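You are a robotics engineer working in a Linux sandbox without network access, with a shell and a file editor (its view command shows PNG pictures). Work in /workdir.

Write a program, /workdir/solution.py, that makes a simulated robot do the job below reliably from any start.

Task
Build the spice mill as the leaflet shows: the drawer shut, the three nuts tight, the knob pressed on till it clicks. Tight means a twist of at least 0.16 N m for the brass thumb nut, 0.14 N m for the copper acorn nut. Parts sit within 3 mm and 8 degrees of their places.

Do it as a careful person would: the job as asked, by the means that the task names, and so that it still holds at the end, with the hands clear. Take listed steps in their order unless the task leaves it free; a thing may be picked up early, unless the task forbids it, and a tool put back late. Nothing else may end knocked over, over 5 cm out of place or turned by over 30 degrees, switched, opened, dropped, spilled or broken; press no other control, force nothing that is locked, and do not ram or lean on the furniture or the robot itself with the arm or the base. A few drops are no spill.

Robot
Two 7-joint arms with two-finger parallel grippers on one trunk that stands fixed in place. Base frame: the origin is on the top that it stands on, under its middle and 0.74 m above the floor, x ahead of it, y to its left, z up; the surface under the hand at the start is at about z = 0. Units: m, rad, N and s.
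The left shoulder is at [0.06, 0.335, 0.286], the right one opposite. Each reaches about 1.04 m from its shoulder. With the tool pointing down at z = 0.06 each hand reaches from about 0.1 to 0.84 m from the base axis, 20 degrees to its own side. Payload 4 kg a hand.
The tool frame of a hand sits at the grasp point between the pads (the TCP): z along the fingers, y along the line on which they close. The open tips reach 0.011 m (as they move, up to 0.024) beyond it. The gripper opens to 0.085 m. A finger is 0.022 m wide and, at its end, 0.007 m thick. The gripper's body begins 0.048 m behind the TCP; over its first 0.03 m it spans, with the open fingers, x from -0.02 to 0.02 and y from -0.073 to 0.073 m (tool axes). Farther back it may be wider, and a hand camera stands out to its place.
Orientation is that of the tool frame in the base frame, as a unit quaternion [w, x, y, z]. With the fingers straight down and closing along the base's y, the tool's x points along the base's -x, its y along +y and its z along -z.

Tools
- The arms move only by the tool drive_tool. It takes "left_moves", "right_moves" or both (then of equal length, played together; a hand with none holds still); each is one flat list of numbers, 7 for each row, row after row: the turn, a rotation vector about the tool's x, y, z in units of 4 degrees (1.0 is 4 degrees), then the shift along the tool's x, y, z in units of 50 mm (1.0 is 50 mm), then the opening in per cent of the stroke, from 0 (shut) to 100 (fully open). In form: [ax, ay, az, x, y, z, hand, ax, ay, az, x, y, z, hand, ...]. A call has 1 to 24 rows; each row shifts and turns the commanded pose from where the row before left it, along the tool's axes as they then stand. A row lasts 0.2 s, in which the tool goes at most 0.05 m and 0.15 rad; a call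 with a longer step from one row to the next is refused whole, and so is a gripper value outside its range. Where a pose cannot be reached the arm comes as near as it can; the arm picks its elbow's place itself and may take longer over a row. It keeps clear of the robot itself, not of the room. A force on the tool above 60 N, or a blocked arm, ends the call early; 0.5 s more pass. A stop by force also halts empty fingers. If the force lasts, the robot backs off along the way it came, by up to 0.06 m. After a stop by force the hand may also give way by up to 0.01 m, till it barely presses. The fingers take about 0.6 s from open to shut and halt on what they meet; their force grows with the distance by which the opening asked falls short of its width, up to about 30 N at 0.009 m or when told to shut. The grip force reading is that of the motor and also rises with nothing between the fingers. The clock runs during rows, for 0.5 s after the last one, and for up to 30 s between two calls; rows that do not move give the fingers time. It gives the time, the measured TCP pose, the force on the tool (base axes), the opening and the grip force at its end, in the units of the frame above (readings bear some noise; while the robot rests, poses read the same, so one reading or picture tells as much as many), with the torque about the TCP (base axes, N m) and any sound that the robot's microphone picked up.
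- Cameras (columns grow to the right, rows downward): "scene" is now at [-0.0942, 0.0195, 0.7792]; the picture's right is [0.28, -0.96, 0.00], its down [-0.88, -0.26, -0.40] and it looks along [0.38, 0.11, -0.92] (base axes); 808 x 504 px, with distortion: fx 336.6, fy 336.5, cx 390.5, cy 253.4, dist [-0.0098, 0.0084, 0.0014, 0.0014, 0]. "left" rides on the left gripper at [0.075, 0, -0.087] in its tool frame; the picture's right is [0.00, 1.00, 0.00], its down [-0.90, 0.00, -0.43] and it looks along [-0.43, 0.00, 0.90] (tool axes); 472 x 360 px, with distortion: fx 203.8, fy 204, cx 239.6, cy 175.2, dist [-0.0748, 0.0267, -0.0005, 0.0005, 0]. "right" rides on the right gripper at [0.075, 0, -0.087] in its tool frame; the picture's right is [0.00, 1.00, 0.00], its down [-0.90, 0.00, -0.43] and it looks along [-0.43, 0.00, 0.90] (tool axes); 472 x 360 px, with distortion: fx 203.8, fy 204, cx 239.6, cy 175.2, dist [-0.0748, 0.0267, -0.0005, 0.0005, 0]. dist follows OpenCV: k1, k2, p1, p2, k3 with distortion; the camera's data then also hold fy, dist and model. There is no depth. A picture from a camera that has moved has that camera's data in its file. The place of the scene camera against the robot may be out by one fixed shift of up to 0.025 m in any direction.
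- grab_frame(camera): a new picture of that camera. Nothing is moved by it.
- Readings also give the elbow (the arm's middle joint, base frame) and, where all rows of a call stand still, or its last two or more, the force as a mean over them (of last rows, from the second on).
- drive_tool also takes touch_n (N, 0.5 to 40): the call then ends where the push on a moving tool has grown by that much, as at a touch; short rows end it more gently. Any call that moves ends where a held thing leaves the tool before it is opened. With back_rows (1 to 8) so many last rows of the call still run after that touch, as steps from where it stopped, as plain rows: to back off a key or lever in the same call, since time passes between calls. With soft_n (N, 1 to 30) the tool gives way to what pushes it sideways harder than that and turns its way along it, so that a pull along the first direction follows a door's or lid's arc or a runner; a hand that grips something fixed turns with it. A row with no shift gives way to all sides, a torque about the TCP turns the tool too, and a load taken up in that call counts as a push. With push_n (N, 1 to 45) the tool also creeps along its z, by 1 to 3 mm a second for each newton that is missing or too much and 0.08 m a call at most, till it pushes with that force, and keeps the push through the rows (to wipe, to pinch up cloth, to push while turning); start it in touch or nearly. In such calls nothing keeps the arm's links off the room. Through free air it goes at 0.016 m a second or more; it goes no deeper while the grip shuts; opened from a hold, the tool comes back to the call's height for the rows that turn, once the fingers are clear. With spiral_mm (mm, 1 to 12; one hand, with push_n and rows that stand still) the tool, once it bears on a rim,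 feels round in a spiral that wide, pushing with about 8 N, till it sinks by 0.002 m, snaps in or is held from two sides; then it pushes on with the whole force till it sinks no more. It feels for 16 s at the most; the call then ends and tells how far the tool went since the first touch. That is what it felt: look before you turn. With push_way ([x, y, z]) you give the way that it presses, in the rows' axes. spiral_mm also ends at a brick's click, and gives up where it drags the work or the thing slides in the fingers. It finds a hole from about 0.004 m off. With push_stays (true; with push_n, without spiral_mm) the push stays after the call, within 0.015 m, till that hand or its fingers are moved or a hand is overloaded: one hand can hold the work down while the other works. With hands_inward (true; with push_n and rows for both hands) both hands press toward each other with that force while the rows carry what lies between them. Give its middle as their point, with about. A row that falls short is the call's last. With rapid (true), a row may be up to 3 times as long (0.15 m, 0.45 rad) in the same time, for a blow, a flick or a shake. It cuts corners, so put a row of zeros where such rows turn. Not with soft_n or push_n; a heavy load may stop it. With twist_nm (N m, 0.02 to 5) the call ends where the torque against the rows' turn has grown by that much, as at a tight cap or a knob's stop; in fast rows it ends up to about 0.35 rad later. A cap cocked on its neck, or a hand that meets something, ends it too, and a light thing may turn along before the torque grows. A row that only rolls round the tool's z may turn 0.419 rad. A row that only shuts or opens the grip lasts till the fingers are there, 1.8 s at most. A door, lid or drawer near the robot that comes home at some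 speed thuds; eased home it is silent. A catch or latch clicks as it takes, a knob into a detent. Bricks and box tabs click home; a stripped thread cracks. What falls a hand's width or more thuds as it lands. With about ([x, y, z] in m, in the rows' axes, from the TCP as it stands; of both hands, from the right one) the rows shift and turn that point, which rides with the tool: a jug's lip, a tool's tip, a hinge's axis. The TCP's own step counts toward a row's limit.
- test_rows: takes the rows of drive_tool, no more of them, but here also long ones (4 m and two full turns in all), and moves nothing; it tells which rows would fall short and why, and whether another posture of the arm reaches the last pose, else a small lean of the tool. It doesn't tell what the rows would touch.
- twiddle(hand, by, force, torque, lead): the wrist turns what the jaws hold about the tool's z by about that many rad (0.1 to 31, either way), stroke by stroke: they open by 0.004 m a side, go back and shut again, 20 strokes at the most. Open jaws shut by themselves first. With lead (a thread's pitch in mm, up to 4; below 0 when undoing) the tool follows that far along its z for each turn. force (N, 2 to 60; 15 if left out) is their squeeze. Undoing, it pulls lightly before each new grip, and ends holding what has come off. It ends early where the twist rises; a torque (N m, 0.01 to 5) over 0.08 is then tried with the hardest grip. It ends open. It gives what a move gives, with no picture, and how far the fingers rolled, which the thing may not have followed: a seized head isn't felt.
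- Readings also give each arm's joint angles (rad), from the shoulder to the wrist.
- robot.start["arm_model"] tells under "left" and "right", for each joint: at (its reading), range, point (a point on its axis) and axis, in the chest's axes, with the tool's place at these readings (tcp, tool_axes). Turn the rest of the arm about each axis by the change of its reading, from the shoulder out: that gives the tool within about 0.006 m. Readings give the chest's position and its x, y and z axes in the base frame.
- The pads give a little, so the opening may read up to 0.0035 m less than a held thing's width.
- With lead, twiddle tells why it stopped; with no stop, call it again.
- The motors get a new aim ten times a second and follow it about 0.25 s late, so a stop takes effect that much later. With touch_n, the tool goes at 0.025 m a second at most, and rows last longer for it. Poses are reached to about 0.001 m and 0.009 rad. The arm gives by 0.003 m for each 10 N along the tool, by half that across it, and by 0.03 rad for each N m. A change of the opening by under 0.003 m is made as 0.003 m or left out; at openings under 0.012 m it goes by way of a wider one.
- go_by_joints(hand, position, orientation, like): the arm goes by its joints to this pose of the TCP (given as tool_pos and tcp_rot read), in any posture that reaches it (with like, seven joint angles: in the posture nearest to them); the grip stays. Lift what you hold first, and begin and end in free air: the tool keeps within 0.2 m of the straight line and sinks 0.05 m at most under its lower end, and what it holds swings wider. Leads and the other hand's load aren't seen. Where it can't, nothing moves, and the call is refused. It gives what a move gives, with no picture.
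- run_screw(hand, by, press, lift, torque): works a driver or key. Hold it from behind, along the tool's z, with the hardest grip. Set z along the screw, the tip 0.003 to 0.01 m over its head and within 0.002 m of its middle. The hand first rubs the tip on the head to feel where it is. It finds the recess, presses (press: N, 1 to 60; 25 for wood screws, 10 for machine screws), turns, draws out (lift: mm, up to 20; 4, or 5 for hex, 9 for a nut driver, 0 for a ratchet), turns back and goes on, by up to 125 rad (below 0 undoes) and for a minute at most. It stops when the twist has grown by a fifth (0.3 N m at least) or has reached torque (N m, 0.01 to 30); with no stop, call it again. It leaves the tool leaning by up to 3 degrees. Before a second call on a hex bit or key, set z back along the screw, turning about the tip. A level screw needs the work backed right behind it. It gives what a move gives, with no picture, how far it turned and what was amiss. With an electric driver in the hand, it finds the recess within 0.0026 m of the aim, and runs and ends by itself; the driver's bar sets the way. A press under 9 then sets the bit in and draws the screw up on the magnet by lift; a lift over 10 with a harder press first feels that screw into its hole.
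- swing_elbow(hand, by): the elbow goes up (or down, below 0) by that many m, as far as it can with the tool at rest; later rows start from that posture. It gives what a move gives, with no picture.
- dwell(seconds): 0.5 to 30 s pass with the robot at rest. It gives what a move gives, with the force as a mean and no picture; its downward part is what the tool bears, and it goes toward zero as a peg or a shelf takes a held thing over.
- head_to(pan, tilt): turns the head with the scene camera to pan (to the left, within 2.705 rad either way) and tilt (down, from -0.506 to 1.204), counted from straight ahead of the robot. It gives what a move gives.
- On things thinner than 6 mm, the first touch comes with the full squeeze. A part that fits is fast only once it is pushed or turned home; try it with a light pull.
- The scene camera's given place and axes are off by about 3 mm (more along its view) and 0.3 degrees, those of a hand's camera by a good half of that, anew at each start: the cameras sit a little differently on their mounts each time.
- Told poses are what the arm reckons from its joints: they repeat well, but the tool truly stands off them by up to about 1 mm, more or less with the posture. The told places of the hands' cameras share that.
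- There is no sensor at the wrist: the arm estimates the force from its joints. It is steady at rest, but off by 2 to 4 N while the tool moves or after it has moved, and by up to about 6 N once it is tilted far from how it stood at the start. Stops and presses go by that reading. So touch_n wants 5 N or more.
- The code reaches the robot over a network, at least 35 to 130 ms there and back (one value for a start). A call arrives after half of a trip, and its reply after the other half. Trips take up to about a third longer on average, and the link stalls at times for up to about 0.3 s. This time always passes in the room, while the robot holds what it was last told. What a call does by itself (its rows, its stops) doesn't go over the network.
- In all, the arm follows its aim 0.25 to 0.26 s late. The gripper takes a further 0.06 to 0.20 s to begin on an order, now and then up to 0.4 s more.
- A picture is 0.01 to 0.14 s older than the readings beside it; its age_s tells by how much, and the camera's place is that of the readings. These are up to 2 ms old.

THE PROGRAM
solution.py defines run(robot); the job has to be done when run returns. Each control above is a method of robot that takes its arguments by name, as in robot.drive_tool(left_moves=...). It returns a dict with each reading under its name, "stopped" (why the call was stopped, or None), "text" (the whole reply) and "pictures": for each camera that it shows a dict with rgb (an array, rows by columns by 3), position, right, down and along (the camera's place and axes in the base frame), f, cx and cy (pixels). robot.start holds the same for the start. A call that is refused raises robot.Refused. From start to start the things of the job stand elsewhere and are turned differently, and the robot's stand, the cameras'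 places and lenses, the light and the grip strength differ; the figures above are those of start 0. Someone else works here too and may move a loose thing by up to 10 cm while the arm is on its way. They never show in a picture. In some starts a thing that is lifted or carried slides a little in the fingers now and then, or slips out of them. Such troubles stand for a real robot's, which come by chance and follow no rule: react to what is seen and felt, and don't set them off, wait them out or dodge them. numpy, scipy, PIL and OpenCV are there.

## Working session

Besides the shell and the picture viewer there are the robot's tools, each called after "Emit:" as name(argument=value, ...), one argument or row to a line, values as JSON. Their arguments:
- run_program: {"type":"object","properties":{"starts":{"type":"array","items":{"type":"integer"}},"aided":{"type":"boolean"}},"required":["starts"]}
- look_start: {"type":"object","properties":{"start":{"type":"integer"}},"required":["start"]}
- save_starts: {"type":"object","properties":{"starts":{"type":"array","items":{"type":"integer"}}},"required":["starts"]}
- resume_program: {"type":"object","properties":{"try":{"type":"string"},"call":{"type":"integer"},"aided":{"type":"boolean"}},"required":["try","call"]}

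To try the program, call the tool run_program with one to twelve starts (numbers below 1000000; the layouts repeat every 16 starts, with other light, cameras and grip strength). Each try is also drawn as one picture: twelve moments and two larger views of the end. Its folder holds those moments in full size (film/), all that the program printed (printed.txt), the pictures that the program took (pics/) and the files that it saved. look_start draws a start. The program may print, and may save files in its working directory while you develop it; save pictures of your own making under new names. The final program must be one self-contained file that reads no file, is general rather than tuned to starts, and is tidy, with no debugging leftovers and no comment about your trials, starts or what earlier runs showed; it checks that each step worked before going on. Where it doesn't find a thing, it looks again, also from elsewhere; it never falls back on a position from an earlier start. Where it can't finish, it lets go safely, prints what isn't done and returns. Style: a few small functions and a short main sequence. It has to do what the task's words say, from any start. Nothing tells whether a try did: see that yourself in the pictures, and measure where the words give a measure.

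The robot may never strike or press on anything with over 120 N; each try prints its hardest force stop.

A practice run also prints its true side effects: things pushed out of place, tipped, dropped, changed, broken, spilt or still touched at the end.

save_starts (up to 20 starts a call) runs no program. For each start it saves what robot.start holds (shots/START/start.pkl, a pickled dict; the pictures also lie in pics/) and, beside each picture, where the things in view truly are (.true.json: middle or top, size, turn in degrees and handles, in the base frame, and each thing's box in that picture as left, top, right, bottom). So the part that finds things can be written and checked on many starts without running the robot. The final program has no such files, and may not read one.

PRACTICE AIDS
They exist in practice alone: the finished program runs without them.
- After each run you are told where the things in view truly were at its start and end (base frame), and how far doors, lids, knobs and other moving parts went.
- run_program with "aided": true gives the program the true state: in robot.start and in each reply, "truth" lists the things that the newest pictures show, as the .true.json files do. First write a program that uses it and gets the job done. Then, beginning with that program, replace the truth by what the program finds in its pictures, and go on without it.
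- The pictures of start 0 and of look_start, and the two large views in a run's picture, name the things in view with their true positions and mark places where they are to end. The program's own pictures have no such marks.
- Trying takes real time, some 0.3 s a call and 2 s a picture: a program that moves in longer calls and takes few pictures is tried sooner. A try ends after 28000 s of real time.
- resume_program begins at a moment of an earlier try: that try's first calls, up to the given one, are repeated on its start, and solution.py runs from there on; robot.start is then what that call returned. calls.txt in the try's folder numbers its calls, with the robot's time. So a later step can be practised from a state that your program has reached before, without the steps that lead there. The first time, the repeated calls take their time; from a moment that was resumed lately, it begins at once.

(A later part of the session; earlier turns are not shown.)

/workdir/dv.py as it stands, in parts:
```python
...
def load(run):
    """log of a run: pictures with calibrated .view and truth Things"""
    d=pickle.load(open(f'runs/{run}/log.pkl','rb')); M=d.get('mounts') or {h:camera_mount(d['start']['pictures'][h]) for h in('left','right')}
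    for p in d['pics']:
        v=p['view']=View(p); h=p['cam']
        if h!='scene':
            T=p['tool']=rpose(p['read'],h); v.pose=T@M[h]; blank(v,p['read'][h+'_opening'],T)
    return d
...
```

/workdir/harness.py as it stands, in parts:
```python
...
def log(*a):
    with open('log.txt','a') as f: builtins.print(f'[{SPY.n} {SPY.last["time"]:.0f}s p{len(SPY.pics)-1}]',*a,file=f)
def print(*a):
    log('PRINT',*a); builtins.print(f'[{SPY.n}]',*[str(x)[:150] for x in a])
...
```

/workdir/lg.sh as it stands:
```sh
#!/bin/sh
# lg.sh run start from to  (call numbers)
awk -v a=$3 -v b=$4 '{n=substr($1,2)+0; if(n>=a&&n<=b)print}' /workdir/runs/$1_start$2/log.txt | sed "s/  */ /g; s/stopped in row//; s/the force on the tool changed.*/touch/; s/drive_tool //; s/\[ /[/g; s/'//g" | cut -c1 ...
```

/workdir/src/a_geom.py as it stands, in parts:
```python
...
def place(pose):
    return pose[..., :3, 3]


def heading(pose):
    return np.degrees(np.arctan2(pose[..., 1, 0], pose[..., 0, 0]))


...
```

```bash
cd /workdir && sed -n '268,280p' src/f_bench.py; ./lg.sh 028 40 150 1200 170 | grep -v "survey leaflet" | head -120
```

```text
        hand.travel(shift(z=hand.headroom(tools[best], heights)) @ tools[best], heights)
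        view = hand.look()
        thing.pose = hand.pose @ hand.grip
        across = hand.pose[:3, 1]
        frame = shift(*place(hand.pose @ shift(z=0.017))) @ turn('z', np.degrees(np.arctan2(-across[0], across[1])))
        long = thing.shape.radius > 0.04 and thing.kind != 'hopper'
        leeway = (0.0025, 0, 0.0008 + 0.002 * (thing.kind == 'spindle'), 0, 0.05 * long, 0.04 * (thing.kind == 'bridge'))
        fit(thing, [view], leeway, frame=frame, tries=4000)
        hand.grip = inv(hand.pose) @ shift(*-0.0005 * frame[:3, 0]) @ thing.pose  # blur makes a near thing seem smaller, so farther
        return twins(thing.kind)[best], view

    def lower(self, hand, goal):
        """Lowers the load from straight above till it bears. Returns how far above the goal it then is."""
[162 318s p22] see_mill 0.40 
[162 318s p22] see_drawer 48.9 
[170 336s p23] see_mill 0.49 
[170 336s p23] see_drawer -1.2 
[170 336s p23] STEP spindle in
[176 350s p24] pick spindle 0.40 moved [2.3 -2.8 0. ] 0.4 
[180 353s p25] pick spindle 0.38 moved [0.7 -0.9 0. ] 0.2 
[186 360s p25] pick spindle right cost 11.0 tilt 11 w 0.0095 [0.2203 0.1398 0.0441]
[189 371s p25] drift right [-0.593, 1.557, -1.079, 1.276, -0.215, 1.482, 2.037]
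[190 374s p25] joints swing_elbow right [-0.269, 1.269, -0.272, 1.293, -0.833, 1.782, 2.534]
[192 375s p26] carry spindle 0.32 moved [0.8 -1.3 0.3] 1.4 
[192 375s p26] see_mill 0.34 WIDE 0.18 
[193 378s p26] joints right [-0.213, 1.539, -0.67, 0.764, -0.398, 2.053, 2.211]
[194 379s p26] joints right [-0.237, 1.571, -0.768, 0.745, -0.323, 2.047, 2.166]
[195 380s p26] joints right [-0.246, 1.59, -0.836, 0.73, -0.274, 2.047, 2.131]
[196 381s p26] joints right [-0.241, 1.592, -0.836, 0.726, -0.272, 2.054, 2.135]
[197 382s p26] right {touch_n: 6} [0.4857, -0.1502, 0.1235] [0.7, -4.2, 2.4] 0.0095  6 (right hand): touch
[197 382s p26] joints right [-0.243, 1.62, -0.864, 0.705, -0.237, 2.056, 2.129]
[197 382s p26] lower left 22.0 tilt 89
[198 400s p26] right {push_n: 8, spiral_mm: 4} [0.4853, -0.1521, 0.1213] [0.3, -3.3, 7.1] 0.0095 None [-0.0005, -0.0014, -0.002]
[198 400s p26] joints right [-0.26, 1.649, -0.953, 0.703, -0.171, 2.049, 2.098]
[199 401s p26] right {touch_n: 6} [0.4856, -0.1522, 0.1208] [2.0, -4.0, 0.7] 0.0095  3 (right hand): touch
[199 401s p26] joints right [-0.269, 1.648, -0.951, 0.714, -0.173, 2.037, 2.1]
[199 401s p26] PRINT spindle in: the spindle did not go on
[202 405s p26] joints swing_elbow right [-0.267, 1.534, -0.85, 0.785, -0.3, 2.037, 2.103]
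[206 413s p27] carry spindle 0.29 moved [-0.3 1.9 2.7] 1.9 
[211 418s p27] lower left -1.0 tilt 10
[215 422s p28] put_down spindle 0.32 moved [1.6 6.1 0. ] 2.5 
[215 422s p28] put_down [0.2658 -0.1801 0.0171]
[270 546s p39] inspect spindle tilt 99 
[270 546s p39] survey 14
[282 576s p40] pick spindle 0.31 moved [2.2 -0.5 0. ] 3.0 
[286 580s p41] pick spindle 0.34 moved [0.2 -0.3 0. ] 0.3 
[292 587s p41] pick spindle right cost 8.5 tilt 24 w 0.0095 [0.2588 -0.1218 0.0467]
[296 598s p41] joints swing_elbow right [-0.152, 1.161, -0.304, 1.103, -0.625, 1.857, 2.384]
[298 599s p42] carry spindle 0.30 moved [1.6 -1.6 -1.2] 0.4 
[298 599s p42] see_mill 0.37 
[302 605s p42] lower left -1.5 tilt 75
[306 610s p43] see_mill 0.40 
[306 610s p43] fit_part spindle 0.24 moved [-0.1 -0.5 -0.1] 0.0 
[320 635s p46] find_on_mill spindle [-1.1 0.6 -1.3] 
[320 635s p46] STEP burr ring in
[330 655s p47] pick ring 0.33 moved [-0.2 -0. 0. ] 0.0 
[334 658s p48] pick ring 0.38 moved [0.1 -0. 0. ] 0.0 
[340 665s p48] pick ring left cost 6.8 tilt 30 w 0.0488 [0.4033 0.4838 0.0577]
[345 677s p49] carry ring 0.38 moved [-0.5 -0.3 -0. ] 0.0 
[345 677s p49] see_mill 0.37 
[351 689s p49] left {touch_n: 6} [0.4632, -0.1173, 0.1054] [-1.4, -2.2, -0.8] 0.0484  14 (left hand): touch
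[351 689s p49] lower left 8.1 tilt 30
[356 694s p49] left {touch_n: 6} [0.4633, -0.1176, 0.1043] [-1.3, -2.5, -1.1] 0.0484  5 (left hand): touch
[356 694s p49] lower left 7.0 tilt 30
[362 700s p49] left {touch_n: 6} [0.4633, -0.1161, 0.1053] [-0.4, -1.4, -1.2] 0.0484  4 (left hand): touch
[362 700s p49] lower left 8.0 tilt 30
[368 706s p49] left {touch_n: 6} [0.4616, -0.1157, 0.1031] [1.1, -2.3, -0.3] 0.0484  5 (left hand): touch
[368 706s p49] lower left 5.8 tilt 30
[372 710s p49] left {touch_n: 6} [0.461, -0.1161, 0.1029] [-1.0, -1.1, 1.2] 0.0484  4 (left hand): touch
[372 710s p49] lower left 5.6 tilt 30
[378 716s p49] left {touch_n: 6} [0.462, -0.1181, 0.1026] [0.1, -2.2, 0.2] 0.0484  4 (left hand): touch
[378 716s p49] lower left 5.3 tilt 30
[384 721s p49] left {touch_n: 6} [0.4628, -0.1177, 0.1031] [1.2, -2.4, 1.0] 0.0484  3 (left hand): touch
[384 721s p49] lower left 5.8 tilt 30
[390 727s p49] left {touch_n: 6} [0.4658, -0.1159, 0.1031] [0.3, -0.9, 1.0] 0.0484  4 (left hand): touch
[390 727s p49] lower left 5.8 tilt 30
[394 731s p49] left {touch_n: 6} [0.4654, -0.1151, 0.103] [0.9, -0.4, -0.4] 0.0484  4 (left hand): touch
[394 731s p49] lower left 5.7 tilt 30
[399 736s p49] left {touch_n: 6} [0.464, -0.1143, 0.1041] [-0.2, -0.6, -1.6] 0.0484  3 (left hand): touch
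[399 736s p49] lower left 6.8 tilt 30
[403 740s p49] left {touch_n: 6} [0.4627, -0.1139, 0.1025] [2.2, -1.7, 0.7] 0.0484  5 (left hand): touch
[403 740s p49] lower left 5.2 tilt 30
[409 746s p49] left {touch_n: 6} [0.4606, -0.1149, 0.1023] [1.2, -0.4, -0.5] 0.0484  4 (left hand): touch
[409 746s p49] lower left 5.0 tilt 30
[415 752s p49] left {touch_n: 6} [0.46, -0.1166, 0.102] [0.8, -0.4, 1.1] 0.0484  4 (left hand): touch
[415 752s p49] lower left 4.7 tilt 30
[421 758s p49] left {touch_n: 6} [0.4599, -0.1185, 0.1019] [0.7, -1.2, 2.5] 0.0484  4 (left hand): touch
[421 758s p49] lower left 4.6 tilt 30
[427 765s p49] left {touch_n: 6} [0.4608, -0.1202, 0.102] [0.8, -2.1, 1.1] 0.0484  4 (left hand): touch
[427 765s p49] lower left 4.7 tilt 30
[432 769s p49] left {touch_n: 6} [0.4631, -0.1197, 0.1039] [-0.5, -0.7, 0.0] 0.0484  4 (left hand): touch
[432 769s p49] lower left 6.6 tilt 30
[438 775s p49] left {touch_n: 6} [0.4651, -0.1184, 0.1036] [0.2, -1.7, -0.2] 0.0484  4 (left hand): touch
[438 775s p49] lower left 6.3 tilt 30
[439 776s p49] PRINT burr ring in: the ring did not go on
[444 786s p50] carry ring 0.10 moved [2.3 -2.9 -0.6] 0.0 
[448 790s p50] left {touch_n: 6} [0.2621, 0.005, 0.04] [-0.2, -2.1, 0.6] 0.0484  5 (left hand): touch
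[448 790s p50] lower left 1.8 tilt 31
[452 794s p51] put_down ring 0.39 moved [-1.7 2.4 0. ] 0.8 
[452 794s p51] put_down [0.2627 0.0038 0. ]
[492 870s p59] survey 14
[504 914s p60] pick ring 0.38 moved [-0.2 0.6 0. ] 0.0 
[508 917s p61] pick ring 0.45 moved [0.1 -0.4 0. ] 0.0 
[516 926s p61] pick ring right cost 6.6 tilt 30 w 0.05 [0.2632 0.0092 0.0569]
[520 932s p62] carry ring 0.38 moved [-1. -0.6 -0.1] 0.0 
[520 932s p62] see_mill 0.38 
[524 942s p62] right {touch_n: 6} [0.4679, -0.1159, 0.1058] [-2.0, -2.0, -1.6] 0.05  12 (right hand): touch
[524 942s p62] lower left 8.4 tilt 30
[528 946s p62] right {touch_n: 6} [0.4685, -0.1156, 0.1047] [-1.6, 0.6, -1.8] 0.0488  5 (right hand): touch
[528 946s p62] lower left 7.3 tilt 30
[533 951s p62] right {touch_n: 6} [0.468, -0.1152, 0.1041] [0.3, 0.6, -1.4] 0.0488  4 (right hand): touch
[533 951s p62] lower left 6.7 tilt 30
[539 957s p62] right {touch_n: 6} [0.4663, -0.1155, 0.1032] [0.4, -0.6, 0.5] 0.0488  4 (right hand): touch
[539 957s p62] lower left 5.8 tilt 30
[545 963s p62] right {touch_n: 6} [0.466, -0.1155, 0.1026] [-0.3, -0.1, -0.5] 0.0484  4 (right hand): touch
[545 963s p62] lower left 5.2 tilt 30
[551 968s p62] right {touch_n: 6} [0.4661, -0.1182, 0.1026] [-0.6, -0.2, 0.7] 0.0484  4 (right hand): touch
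[551 968s p62] lower left 5.2 tilt 30
[557 974s p62] right {touch_n: 6} [0.4681, -0.117, 0.1047] [-0.2, -0.2, -1.6] 0.0484  3 (right hand): touch
[557 974s p62] lower left 7.3 tilt 30
[561 978s p62] right {touch_n: 6} [0.4699, -0.1162, 0.1049] [-1.9, -1.1, -2.6] 0.0484  4 (right hand): touch
[561 978s p62] lower left 7.5 tilt 30
[566 983s p62] right {touch_n: 6} [0.4709, -0.1148, 0.1071] [-0.3, -3.5, -1.6] 0.0484  3 (right hand): touch
[566 983s p62] lower left 9.7 tilt 30
[571 987s p62] right {touch_n: 6} [0.4681, -0.1133, 0.1084] [0.2, 0.3, -2.2] 0.0484  4 (right hand): touch
[571 987s p62] lower left 11.0 tilt 30
[576 993s p62] right {touch_n: 6} [0.466, -0.1137, 0.1022] [0.6, -1.0, -1.0] 0.0484  6 (right hand): touch
[576 993s p62] lower left 4.8 tilt 30
[581 998s p62] right {touch_n: 6} [0.4652, -0.1142, 0.1023] [0.6, -1.1, -1.2] 0.0484  4 (right hand): touch
[581 998s p62] lower left 4.9 tilt 30
[587 1003s p62] right {touch_n: 6} [0.4651, -0.1163, 0.1021] [1.7, 0.9, -0.1] 0.0484  4 (right hand): touch
[587 1003s p62] lower left 4.7 tilt 30
[592 1008s p62] right {touch_n: 6} [0.465, -0.1183, 0.1019] [-0.3, -0.6, -1.2] 0.0484  4 (right hand): touch
```

```bash
cd /workdir && cat sp.py; ./lg.sh 028 40 0 160 150 | head -50;  ./lg.sh 028 40 610 1200 170 | grep -v "survey leaflet" | head -120
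```

```text
"""sp.py run:pic[:kind] ... -> v/sp.png ; draws believed things (green) ; kind crops round it"""
from dv import *
from functools import lru_cache
L=lru_cache(3)(load); ims=[]
for a in sys.argv[2:]:
    r,i,*k=a.split(':'); d=L(f'{sys.argv[1]}_start{r}'); p=d['pics'][int(i)]; v=p['view']
    if k:
        T=[t for t in map(tthing,[x for x in p['truth'] or [] if NAMES.get(x['name'],'').startswith(k[0])])] or [Thing(a,b) for a,b,c in p['things'] if a.startswith(k[0])]
        t=min(T,key=lambda t:norm(t.middle-place(p['tool']))); c=v.pixels(t.middle); f=190/max(30,1.6*t.shape.radius/norm(t.middle-place(v.pose))*204)
        im=cv2.warpAffine(gam(bgr(p),0.7),np.float32([[f,0,190-f*c.real],[0,f,190-f*c.imag]]),(380,380),flags=cv2.INTER_CUBIC)
        if len(k)>1:
            for q in (v.pixels(expected_edges(t,v,())[0])-c)*f+190*(1+1j): cv2.circle(im,(int(q.real*8),int(q.imag*8)),6,(0,255,0),-1,cv2.LINE_AA,3)
    else: im=cv2.resize(gam(bgr(p),0.7),(498,380))
    ims.append(label(im,a))
rows=[[]]
for im in ims:
    if sum(x.shape[1] for x in rows[-1])+im.shape[1]>1520: rows.append([])
    rows[-1].append(im)
rows=[np.hstack(r) for r in rows]; W=max(r.shape[1] for r in rows)
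cv2.imwrite('v/sp.png',np.vstack([np.pad(r,((0,0),(0,W-r.shape[1]),(0,0))) for r in rows]))
[0 0s p-1] STEP table found
[4 19s p-1] STEP parts found
[40 83s p7] survey leaflet 0.41 moved [19.6 9.1 0. ] 0.1 
[40 83s p7] survey 14
[40 83s p7] STEP box stood ready
[61 155s p9] joints swing_elbow right [1.183, 0.768, -0.459, 0.677, 0.319, 1.742, 1.81]
[63 156s p10] pick box 0.45 moved [-1.1 0. 0. ] 0.1 
[67 159s p11] pick box 0.41 moved [-0. -0.1 0. ] 0.3 
[73 174s p11] pick box right cost 0.6 tilt 0 w 0.0337 [0.1968 0.2431 0.1018]
[74 176s p11] joints right [1.267, 0.834, -0.442, 0.302, 0.356, 2.032, 1.869]
[78 185s p12] carry box 0.35 moved [-1.4 -0.4 0.1] 0.6 
[83 190s p12] lower left -0.4 tilt 1
[87 194s p13] put_down box 0.38 moved [1.1 -0.1 0. ] 0.1 
[87 194s p13] put_down [0.46 -0.12 0. ]
[87 194s p13] STEP drawer in and shut
[97 213s p14] pick drawer 0.42 moved [-0.4 0. 0. ] 0.1 
[101 217s p15] pick drawer 0.40 moved [-0.3 -0.4 0. ] 0.1 
[105 224s p15] pick drawer left cost 7.8 tilt 15 w 0.056 [0.2632 0.4717 0.052 ]
[111 238s p16] carry drawer 0.29 moved [-0.7 -0.9 -2.1] 0.2 
[116 243s p16] lower left 1.0 tilt 16
[120 247s p17] put_down drawer 0.38 moved [0.7 -0.7 0. ] 0.8 
[120 247s p17] put_down [0.2649 -0.1741 0. ]
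[131 270s p18] pick drawer 0.42 moved [-0.1 0.2 0. ] 0.6 
[135 274s p19] pick drawer 0.42 moved [0.2 0. 0. ] 0.1 
[139 280s p19] pick drawer right cost 1.2 tilt 0 w 0.056 [0.2734 -0.164 0.0524]
[144 289s p20] see_mill 0.45 
[148 296s p21] carry drawer 0.39 moved [-0.2 0.6 0.1] 1.2 
[610 1025s p62] right {touch_n: 6} [0.47, -0.1179, 0.1046] [0.3, -1.4, 0.1] 0.0484  3 (right hand): touch
[610 1025s p62] lower left 7.2 tilt 30
[611 1026s p62] PRINT burr ring in: the ring did not go on
[616 1037s p63] carry ring 0.13 moved [1.3 1.7 -0.6] 0.0 
[620 1041s p63] right {touch_n: 6} [0.2634, 0.0042, 0.0396] [1.1, 0.3, -3.1] 0.0484  5 (right hand): touch
[620 1041s p63] lower left 1.6 tilt 30
[624 1045s p64] put_down ring 0.42 moved [0.4 -2.2 0. ] 0.0 
[624 1045s p64] put_down [0.2627 0.0038 0. ]
[664 1121s p72] survey 14
[676 1161s p73] pick ring 0.38 moved [0.5 0.6 0. ] 0.0 
[680 1165s p74] pick ring 0.42 moved [-0.5 -0.2 0. ] 0.0 
[686 1172s p74] pick ring right cost 6.2 tilt 15 w 0.05 [0.2712 0.0082 0.0548]
[690 1178s p75] carry ring 0.45 moved [0.2 0.1 -0.1] 0.0 
[690 1178s p75] see_mill 0.35 
[696 1190s p75] lower left 0.7 tilt 15
[700 1194s p76] see_mill 0.30 
[700 1194s p76] fit_part ring 0.41 moved [0.9 0.2 0.2] 0.0 
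[700 1194s p76] STEP hopper on
[711 1214s p77] pick hopper 0.50 moved [-0.2 -0.6 0. ] 0.0 
[715 1218s p78] pick hopper 0.49 moved [0.1 -0.1 0. ] 0.0 
[719 1224s p78] pick hopper left cost 2.8 tilt 15 w 0.072 [0.2101 0.6705 0.0643]
[724 1240s p78] joints swing_elbow left [0.644, 0.925, -0.26, 0.733, -0.023, 1.627, 2.053]
[726 1240s p79] carry hopper 0.41 moved [0.3 0.1 0.4] 0.0 
[726 1240s p79] see_mill 0.36 
[732 1251s p79] lower left -0.3 tilt 15
[736 1254s p80] see_mill 0.48 
[736 1254s p80] fit_part hopper 0.46 moved [0.2 0. 1.1] 0.0 
[736 1254s p80] STEP first pillar on
[741 1269s p80] joints swing_elbow left [-0.342, 0.506, 0.443, 2.039, -0.342, 0.665, 0.344]
[743 1270s p81] pick pillar 0.45 moved [-0.6 0.4 0. ] 0.0 
[747 1273s p82] pick pillar 0.43 moved [0.3 -0. 0. ] 0.0 
[752 1279s p82] pick pillar left cost 3.1 tilt 0 w 0.0167 [0.3596 0.5659 0.0622]
[757 1291s p83] carry pillar 0.33 moved [0.3 0.1 -0. ] 0.0 
[757 1291s p83] see_mill 0.42 
[762 1299s p83] lower left -0.2 tilt 0
[766 1304s p84] see_mill 0.42 
[766 1304s p84] fit_part pillar 0.29 moved [1. -0.5 -0.3] 0.0 
[766 1304s p84] STEP second pillar on
[778 1328s p85] pick pillar 0.38 moved [0.8 0.2 0. ] 0.0 
[782 1332s p86] pick pillar 0.46 moved [-0.4 -0.2 0. ] 0.0 
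[787 1337s p86] pick pillar right cost 3.1 tilt 0 w 0.0167 [0.4219 0.235 0.0612]
[789 1340s p86] right {} [0.4199, 0.0827, 0.122] [1.9, 1.4, -0.8] 0.0  10 (right hand): the held thing left the tool; the commanded pose is now the measured 
[789 1340s p86] PRINT second pillar on: the pillar slipped out of the fingers
[846 1459s p97] inspect pillar tilt 90 
[846 1459s p97] survey 14
[857 1487s p98] pick pillar 0.31 moved [0.3 -0.5 0. ] 0.6 
[861 1491s p99] pick pillar 0.32 moved [-0.1 0.2 0. ] 1.1 
[868 1499s p99] pick pillar right cost 14.9 tilt 60 w 0.0157 [0.4263 0.1021 0.05 ]
[870 1504s p99] right {} [0.4169, 0.0093, 0.1093] [2.9, 2.1, -3.3] 0.0  16 (right hand): the held thing left the tool; the commanded pose is now the measured 
[870 1504s p99] PRINT second pillar on: the pillar slipped out of the fingers
[929 1630s p110] inspect pillar tilt 91 
[929 1630s p110] survey 14
[929 1630s p110] PRINT second pillar on: the pillar cannot be gripped where it lies
[988 1756s p121] inspect pillar tilt 90 
[988 1756s p121] survey 14
[988 1756s p121] PRINT second pillar on: the pillar cannot be gripped where it lies
[1047 1884s p132] inspect pillar tilt 90 
[1047 1884s p132] survey 14
[1047 1884s p132] PRINT second pillar on: the pillar cannot be gripped where it lies
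[1153 2090s p153] joints swing_elbow left [-1.244, 0.26, 0.737, 2.054, -0.154, 1.108, 0.232]
[1157 2093s p154] joints swing_elbow left [-1.253, 0.258, 0.737, 2.053, -0.161, 1.108, 0.244]
[1176 2163s p158] inspect pillar tilt 90 
[1176 2163s p158] survey 14
[1176 2163s p158] PRINT second pillar on: the pillar cannot be gripped where it lies
[1176 2163s p158] PRINT Not done: second pillar on, bridge on, first thumb nut on, first thumb nut tight, second thumb nut on, second thumb nut tight, crank on, acorn nut
[1184 2182s p158] END cpu 206.259920983
```

View /workdir/runs/028_start40/film.png

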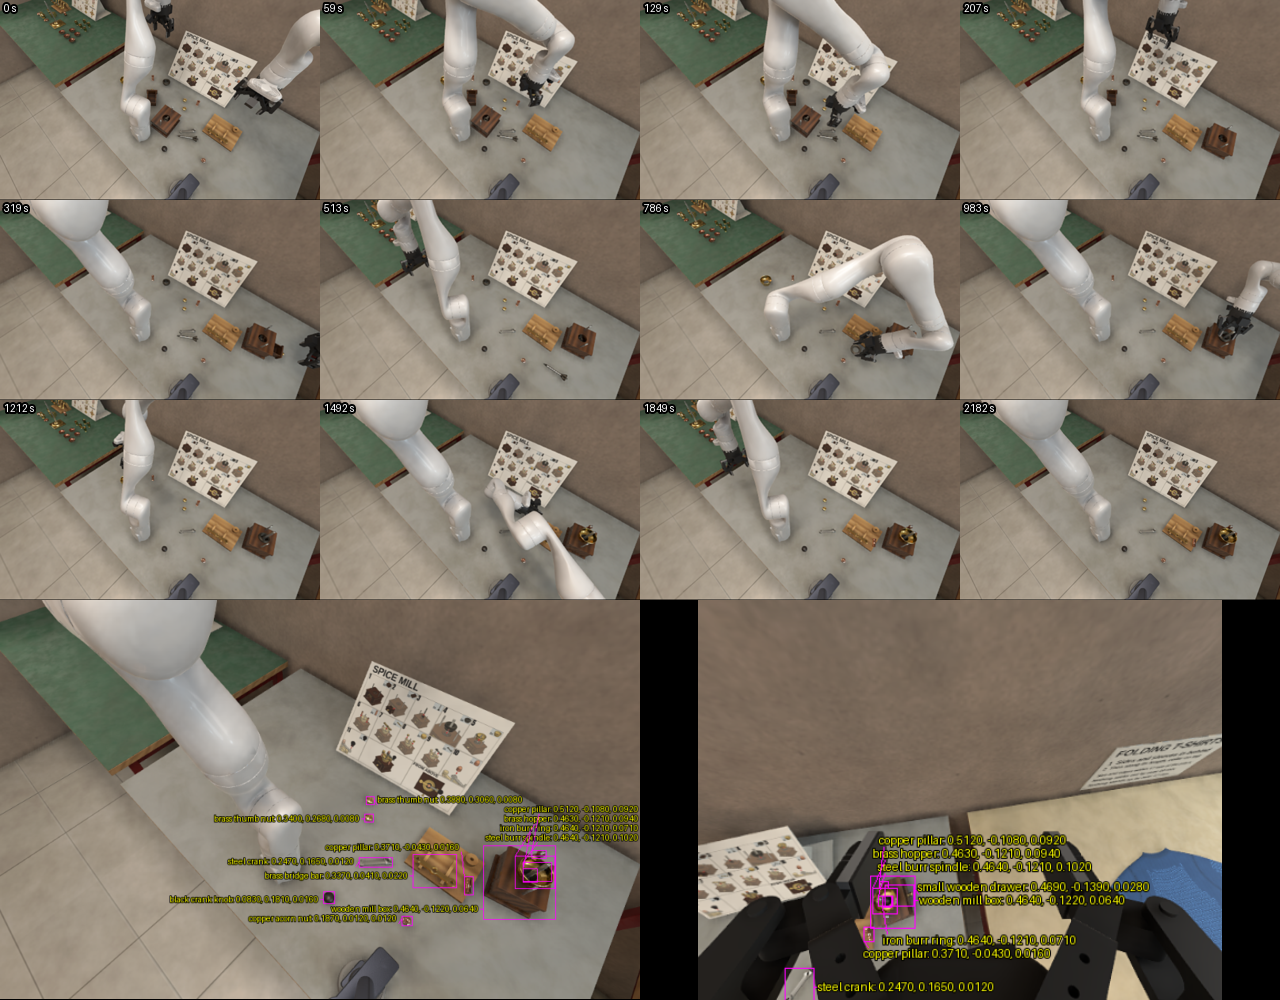

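```bash
cd /workdir && cat > st.py <<'E'
import sys,re,glob
for f in sorted(glob.glob(f'runs/{sys.argv[1]}_start*/log.txt'),key=lambda f:int(re.search(r'start(\d+)',f)[1])):
    out=[];step=''
    for l in open(f):
        if 'STEP' in l: step=l.split('STEP')[1].strip(); first=True
        m=re.search(r'lower left (\S+) tilt (\d+)',l)
        if m and any(k in step for k in sys.argv[2:]):
            if first: out.append('| '+step[:12]+f' t{m[2]}'); first=False
            out.append(m[1])
        if 'put_down [' in l and any(k in step for k in sys.argv[2:]): out.append('(down)')
        if 'find_on_mill' in l and any(k in step for k in sys.argv[2:]): out.append('(fom)')
        if 'WIDE' in l and any(k in step for k in sys.argv[2:]): out.append('(WIDE)')
    print(re.search(r'start(\d+)',f)[1],*out)
E
python st.py 028 spindle ring hopper bridge | cut -c1-330; python st.py 028 pillar "nut on" "crank on" "knob on" | cut -c1-330
```

```text
18 | spindle in t5 -1.6 (down) 3.4 | burr ring in t30 -0.1 | hopper on t15 -1.2 | bridge on t15 0.5
20 | spindle in t89 0.2 | burr ring in t15 1.0 | hopper on t15 -0.9 | bridge on t16 0.6
21 | spindle in t8 -1.4 (down) -1.2 (fom) | burr ring in t15 -0.0 | hopper on t15 -0.3 | bridge on t15 0.6
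25 | spindle in t60 0.1 | burr ring in t30 0.5 | hopper on t15 0.7 | bridge on t15 -0.0
32 (WIDE) | spindle in t88 17.8 -0.5 (down) -0.0 | burr ring in t30 -0.4 | hopper on t30 1.0 | bridge on t17 39.7 40.7 39.8 1.8
33 | spindle in t60 -0.4 | burr ring in t31 -0.2 | hopper on t15 -0.9 | bridge on t15 0.6
35 | spindle in t61 1.0 | burr ring in t15 9.7 7.3 7.5 7.9 7.7 7.1 7.1 1.6
38 | spindle in t73 -0.1 | burr ring in t30 11.2 10.9 11.4 11.4 0.3 | hopper on t15 -0.5 | bridge on t0 -0.8
39 | spindle in t75 0.1 | burr ring in t30 -0.6 | hopper on t15 0.8 | bridge on t0 0.7
40 (WIDE) | spindle in t89 22.0 -1.0 (down) -1.5 (fom) | burr ring in t30 8.1 7.0 8.0 5.8 5.6 5.3 5.8 5.8 5.7 6.8 5.2 5.0 4.7 4.6 4.7 6.6 6.3 1.8 (down) 8.4 7.3 6.7 5.8 5.2 5.2 7.3 7.5 9.7 11.0 4.8 4.9 4.7 4.5 5.7 6.2 7.2 1.6 (down) 0.7 | hopper on t15 -0.3
43 | spindle in t74 7.1 | burr ring in t30 0.3 | hopper on t15 0.4 | bridge on t15 -0.0
45 | spindle in t57 0.3 | burr ring in t15 0.2 | hopper on t0 -0.5 | bridge on t15 -0.7
18 | first pillar t0 -0.0 | second pilla t15 0.4 | first thumb  t0 -0.8 | second thumb t0 -0.7 (fom) | crank on t0 -1.7 | acorn nut on t0 0.2 | knob on t0 -1.6
20 | first pillar t0 0.1 | second pilla t0 0.1 | first thumb  t0 -0.7 | second thumb t0 -0.5 | crank on t0 0.1 | acorn nut on t15 -1.0 (down) -1.1 (fom) | knob on t0 -1.4
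21 | first pillar t0 0.0 | second pilla t0 56.3 | first thumb  t0 -1.5 | second thumb t0 -1.2 | crank on t1 0.0 | acorn nut on t0 -0.3 (down) -1.8 (fom) | knob on t0 -1.5
25 | first pillar t15 -0.4 | second pilla t0 -0.8 | first thumb  t0 -0.2 | second thumb t0 -1.4 | crank on t1 -0.2 | acorn nut on t0 -0.6 (down) -2.2 (fom) | knob on t0 -1.7
32 | first pillar t15 -0.7 | second pilla t30 -0.3 | first thumb  t15 0.2 (down) 0.9 | second thumb t0 -0.3 | crank on t0 0.5 | acorn nut on t0 0.1 (down) -0.5 | knob on t0 -0.8
33 | first pillar t15 -0.3 | second pilla t0 -0.3 | first thumb  t0 -1.5 | second thumb t0 0.3 | crank on t0 0.0 (down) -0.9 | acorn nut on t30 -0.6 (down) -0.6 (fom) | knob on t0 -1.0
35
38 | first pillar t15 -0.6 | second pilla t0 -0.3 | first thumb  t0 -0.4 | second thumb t0 -1.6 | crank on t0 -0.8 | acorn nut on t0 -1.1 | knob on t0 -0.9
39 | first pillar t0 55.5 | second pilla t15 -0.6 (fom) | first thumb  t1 -0.5 | second thumb t0 -1.2 | crank on t0 -1.4 | acorn nut on t0 -0.2 (fom) | knob on t0 -1.8
40 | first pillar t0 -0.2
43 | first pillar t0 -1.2 | second pilla t15 -0.8 | first thumb  t15 -0.3 (down) -0.8 | second thumb t45 -0.9 (down) -0.8 | crank on t1 -0.6 | acorn nut on t0 -1.0 | knob on t0 -0.8
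45 | first pillar t0 -0.1 | second pilla t16 0.1 | first thumb  t0 -1.7 | second thumb t0 -1.8 | crank on t0 -0.7 | acorn nut on t0 -0.6 (down) -0.9 (fom) | knob on t0 -2.0
```

```bash
cd /workdir && python sp.py 028 40:26 40:49 40:50 40:62 40:63 40:75 40:99 40:108:pil:d 40:109:pil:d 40:110:pil:d
```

```text
(no output)
```

View /workdir/v/sp.png

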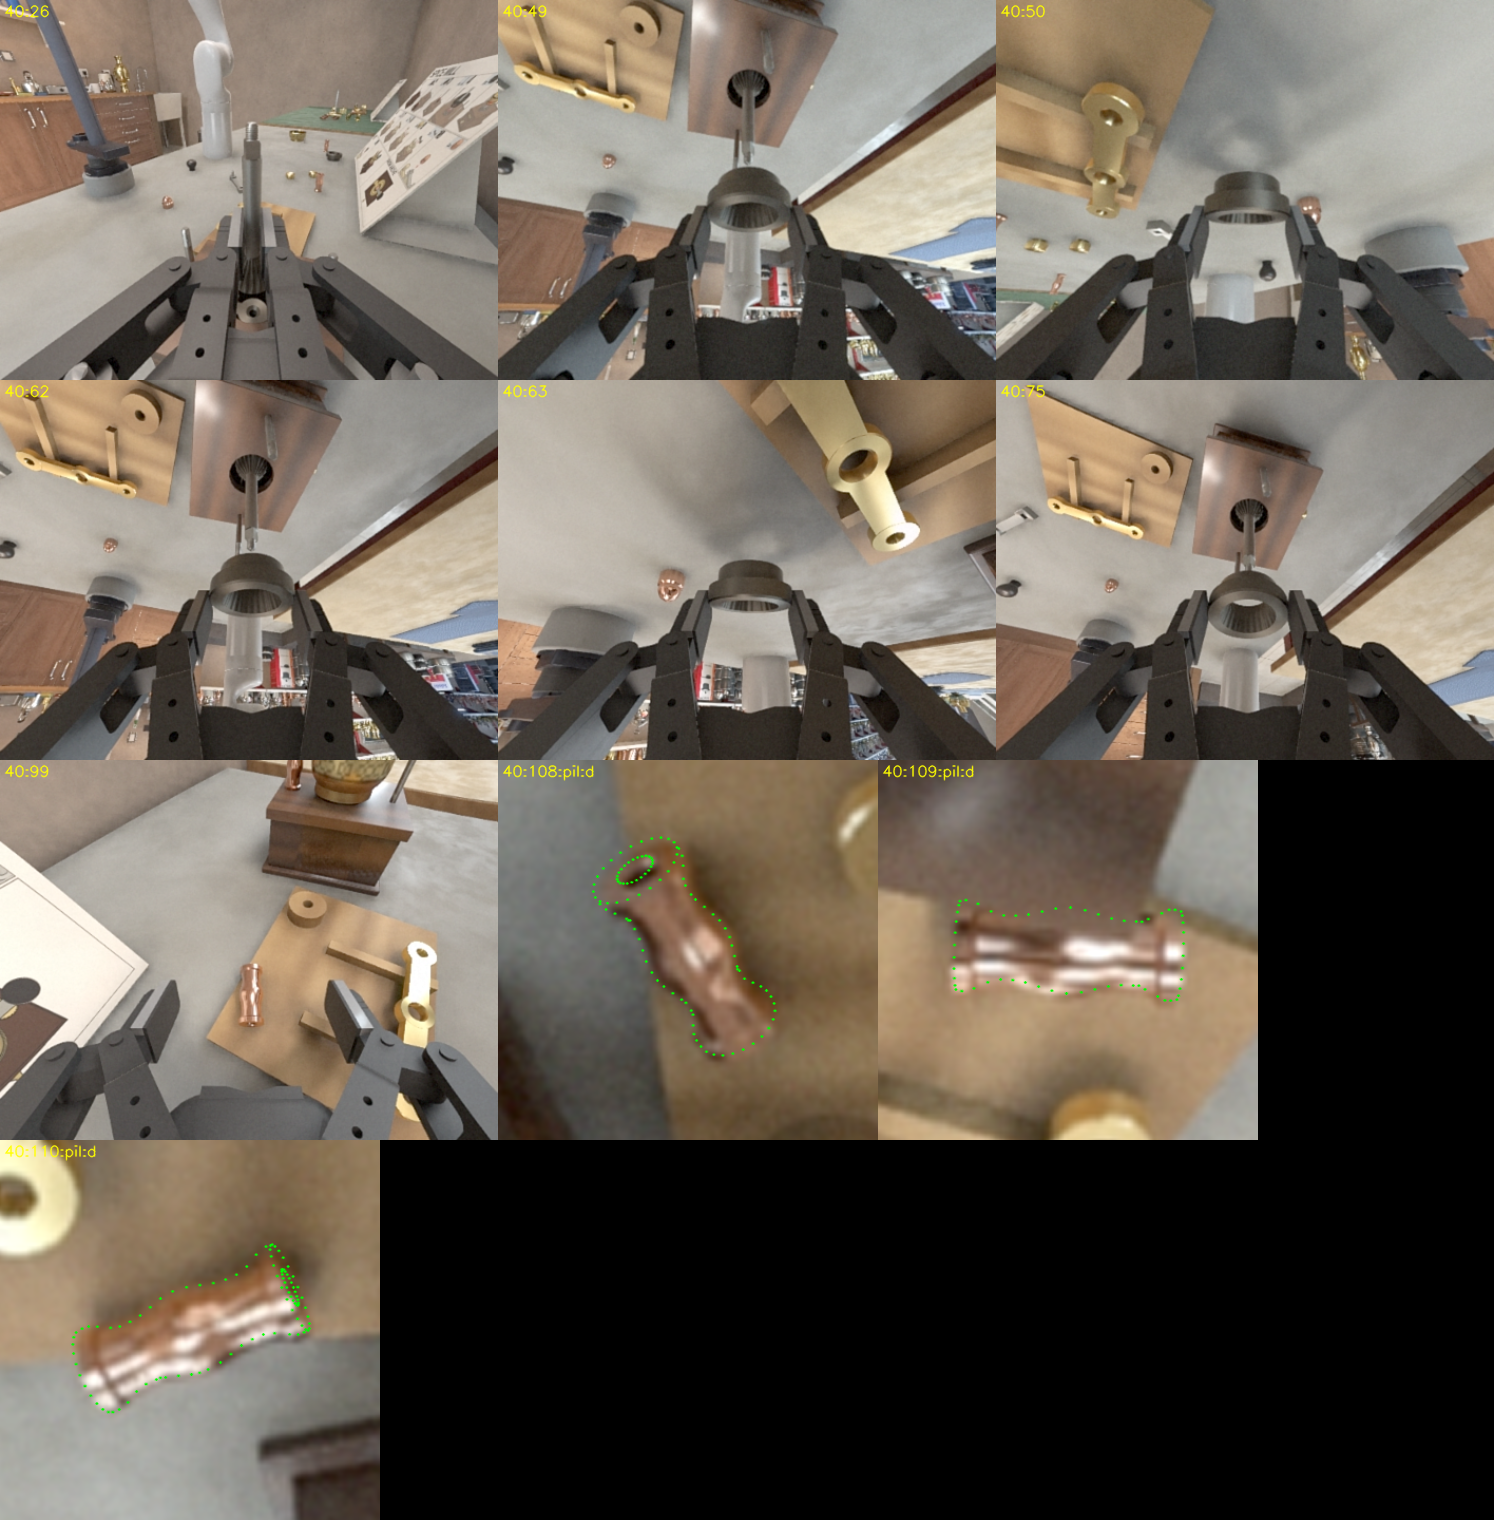

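```bash
cd /workdir && cat src/c_sight.py t12.py && cat > t20.py <<'E'
from dv import *
d=load('028_start40')
for i in (24,27,43,44,47,50,60,63,73,76,77,80,81):
    p=d['pics'][i]; b=[x for k,x,m in p['things'] if k=='box'][0]; print(i,p['why'][-2:],place(b),round(heading(b),1))
for i in (49,62,75): print(i,place(d['pics'][i]['view'].pose),place(d['pics'][i]['tool']))
E
python t20.py
```

```text
# ---------------------------------------------------------------- sight

class View:
    """A picture with its camera, and a field that tells how strong edges are and how they run."""

    def __init__(self, picture):
        self.pose = np.eye(4)
        self.pose[:3] = np.array([picture[key] for key in ('right', 'down', 'along', 'position')]).T
        self.focal, self.centre = picture['f'] + 1j * picture['fy'], picture['cx'] + 1j * picture['cy']
        self.lens = picture['dist'][:4]
        self.free = np.pad(np.ones(np.subtract(picture['rgb'].shape[:2], 6), np.uint8), 3)
        light = np.log(cv2.GaussianBlur(np.float32(picture['rgb']), (0, 0), 0.6) + 25)
        self.colour = light @ np.float32([[1 / 3, 1, 0], [1 / 3, -1, 1], [1 / 3, 0, -1]])
        slope = (cv2.Scharr(self.colour, -1, 1, 0) + 1j * cv2.Scharr(self.colour, -1, 0, 1)) / 32
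        field = (slope ** 2).sum(2)
        strength = np.sqrt(abs(field))
        field /= (cv2.dilate(strength, np.ones((3, 3))) + 2 * np.median(strength) + 0.004) ** 2
        self.field = np.dstack([field.real, field.imag])

    def pixels(self, points):
        """Where the points show, as column + i row."""
        x, y, z = np.moveaxis((points - place(self.pose)) @ self.pose[:3, :3], -1, 0)
        ray = (x + 1j * y) / np.maximum(z, 1e-3)
        k1, k2, p1, p2 = self.lens
        square = np.minimum(abs(ray) ** 2, 4)
        ray = ray * (1 + k1 * square + k2 * square ** 2) + 2 * square * (p2 + 1j * p1) + ray ** 2 * (p2 - 1j * p1)
        return self.centre + ray.real * self.focal.real + 1j * ray.imag * self.focal.imag

    def clear_of(self, faces):
        """The part of the picture that none of these faces covers."""
        clear, pixels = np.ones_like(self.free), self.pixels(faces).round()
        for face in np.int32(np.dstack([pixels.real, pixels.imag])):
            cv2.fillConvexPoly(clear, face, 0)
        return clear


def sample(image, pixels):
    pixels = np.atleast_2d(pixels)
    return cv2.remap(image, np.float32(pixels.real), np.float32(pixels.imag), cv2.INTER_LINEAR)


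@dataclass(eq=False)
class Thing:
    kind: str
    pose: np.ndarray

    @property
    def shape(self):
        return SHAPES[self.kind]

    @property
    def middle(self):
        return moved(self.pose, self.shape.middle)[0]

    @property
    def tipped(self):
        return tilt(self.pose) > 25 and self.kind != 'spindle'

    @property
    def points(self):
        return moved(self.pose, self.shape.points)

    @property
    def triangles(self):
        return moved(self.pose, self.shape.triangles)


def expected_edges(thing, view, others):
    """The thing's edges that the view should show: points, directions in the picture, weights."""
    eye = place(view.pose)
    point, stretch, weight = thing.shape.outline(moved(inv(thing.pose), eye)[0])
    point, end = moved(thing.pose, point), moved(thing.pose, point + stretch)
    keep = sample(view.free, view.pixels(point) + np.c_[[0, 2, -2, 2j, -2j]]).all(0)
    sight = unit(thing.middle - eye)
    for other in others:
        if other is not thing and norm(np.cross(other.middle - eye, sight)) < thing.shape.radius + other.shape.radius:
            keep &= ~hidden(point, eye, other.triangles)
    run = view.pixels(end[keep]) - view.pixels(point[keep]) + 1e-9
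    return point[keep], run / abs(run), weight[keep] * abs(run)


def matcher(things, views, others, frame):
    """A function that rates small motions of the things (in the frame) by how well the edges then meet."""
    probes = frame @ motion(1e-4 * np.eye(6)) @ inv(frame)
    terms = []
    for view in views:
        point, run, weight = map(np.concatenate, zip(*[expected_edges(thing, view, others) for thing in things]))
        if len(point):
            pixels = view.pixels(point)
            rates = (view.pixels(moved(probes, point)) - pixels) / 1e-4
            terms.append((view, np.complex64(pixels), np.complex64(rates), np.complex64(-weight * run.conj() ** 2)))
    length = sum(abs(wanted).sum() for *_, wanted in terms) + 15

    def rate(steps):
        return sum(((sample(view.field, pixels + np.complex64(steps) @ rates).view(np.complex64)[..., 0] @ wanted).real
                    for view, pixels, rates, wanted in terms), np.zeros(len(steps))) / length
    return rate


def align(things, views, leeway, others=(), frame=None, tries=1500):
    """The motion, within about the leeway, that best lays the things on the pictures; and its rating."""
    frame = shift(*things[0].middle) if frame is None else frame
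    rate, chance = matcher(things, views, others, frame), np.random.default_rng(0)
    best, count = np.zeros((1, 6)), tries
    for spread in (0.6, 0.3, 0.2, 0.12, 0.07, 0.04, 0.02):
        steps = np.r_[best, chance.choice(best, count) + chance.normal(0, spread, (count, 6)) * np.sign(leeway)]
        rating = rate(steps * leeway) - 0.01 * (steps ** 2).sum(1)
        best, count = steps[np.argsort(-rating)[:12]], min(tries // 4, 250)
    return frame @ motion(best[0] * leeway) @ inv(frame), rating.max()


def fit(thing, views, leeway, **options):
    """Lays one thing on the pictures and returns the rating."""
    change, rating = align([thing], views, np.array(leeway), **options)
    thing.pose = change @ thing.pose
    return rating


def camera_mount(picture):
    """Where a hand's camera sits in the tool's frame, told by how the open fingers show in it."""
    view, hand = View(picture), Thing('open hand', SAME)
    view.pose = shift(0.075, 0, -0.087) @ turn('y', -25.5) @ turn('z', 90)
    for leeway, tries in (((4, 4, 7, 0, 0, 0), 12000), ((1, 1, 1, 5, 5, 5), 1500), ((0.5, 0.5, 0.5, 4, 4, 4), 1500)):
        fit(hand, [view], np.array(leeway) / 1000, tries=tries)
    return inv(hand.pose) @ view.pose


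# in-hand + mill fit: error of part relative to box, in the hand's level frame
from dv import *
from collections import defaultdict
R=defaultdict(list); ims=[]
for r in sorted(sum([glob.glob(f'runs/{a}_*') for a in sys.argv[2:]],[])):
    d=pickle.load(open(r+'/log.pkl','rb'))
    for i,p in enumerate(d['pics'][:-1]):
        if p['why'][-2:]==['offer','carry'] or p['why'][-3:-1]==['offer','carry']:
            h=p['cam']; k,g=p['loads'][h]; T=rpose(p['read'],h); v=View(p); v.pose=T@d['mounts'][h]; blank(v,p['read'][h+'_opening'],T)
            C=[tthing(x) for x in p['truth'] if NAMES.get(x['name'])==k]; B=[tthing(x) for x in p['truth'] if NAMES.get(x['name'])=='box']
            if not(C and B): continue
            x=min(C,key=lambda x:norm(x.middle-place(T))); t=Thing(k,T@g); long=t.shape.radius>.04 and k!='hopper'
            F=shift(*place(T @ shift(z=0.017))) @ turn('z', np.degrees(np.arctan2(-T[0,1], T[1,1]))); e0=t.middle-x.middle
            fit(t,[v],(.0025,0,.0008,0,.05*long,.04*(k=='bridge')),frame=F,tries=4000)
            M=[Thing(a,b) for a,b,c in p['things'] if c and a not in('drawer','crank','knob')]
            for lee in ((0.008, 0.008, 0, 0, 0, 0.08), (0.002, 0.002, 0.002, 0, 0, 0.02)):
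                c,q=align(M,[v],np.array(lee),M+[t])
                for m in M: m.pose=c@m.pose
            if q>.22: R[k].append(1000*np.r_[(e0@F[:3,:3]),((t.middle-x.middle)@F[:3,:3]),((M[0].middle-B[0].middle)@F[:3,:3])[:2],((t.middle-x.middle-M[0].middle+B[0].middle)@F[:3,:3])[:2]])
            if k==sys.argv[1]: ims.append(draw(p,v,[t]))
for k,e in R.items(): print(f'{k:10}',len(e),np.mean(e,0).round(1),np.std(e,0).round(1))
print(np.round(R[sys.argv[1]],1))
cv2.imwrite('v/sp.png',np.hstack(ims[-4:]))
24 ['g', 'pick'] [ 0.4604 -0.1186 -0.0005] 15.9
27 ['put_down', 'carry'] [ 0.4697 -0.1372  0.0005] 37.0
43 ['attempt', 'fit_part'] [ 0.4604 -0.1184  0.0001] 15.8
44 ['look_round', 'look_at'] [ 0.4601 -0.118   0.0009] 15.7
47 ['g', 'pick'] [ 0.4601 -0.118   0.0009] 15.7
50 ['put_down', 'carry'] [ 0.4601 -0.1181 -0.0003] 15.5
60 ['g', 'pick'] [ 0.463  -0.1189 -0.0004] 15.4
63 ['put_down', 'carry'] [ 0.4641 -0.1178  0.    ] 15.3
73 ['g', 'pick'] [ 0.4629 -0.1213 -0.    ] 15.4
76 ['attempt', 'fit_part'] [ 0.4636 -0.1209 -0.0005] 15.4
77 ['g', 'pick'] [ 0.4637 -0.1212 -0.0005] 15.3
80 ['attempt', 'fit_part'] [ 0.4625 -0.1216 -0.0004] 15.3
81 ['g', 'pick'] [ 0.4633 -0.1214 -0.0006] 15.3
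49 [ 0.5583 -0.0626  0.253 ] [ 0.463  -0.1171  0.2137]
62 [ 0.5619 -0.0618  0.2498] [ 0.4663 -0.1174  0.2119]
75 [ 0.5572 -0.0676  0.2751] [ 0.4726 -0.1159  0.2104]
```

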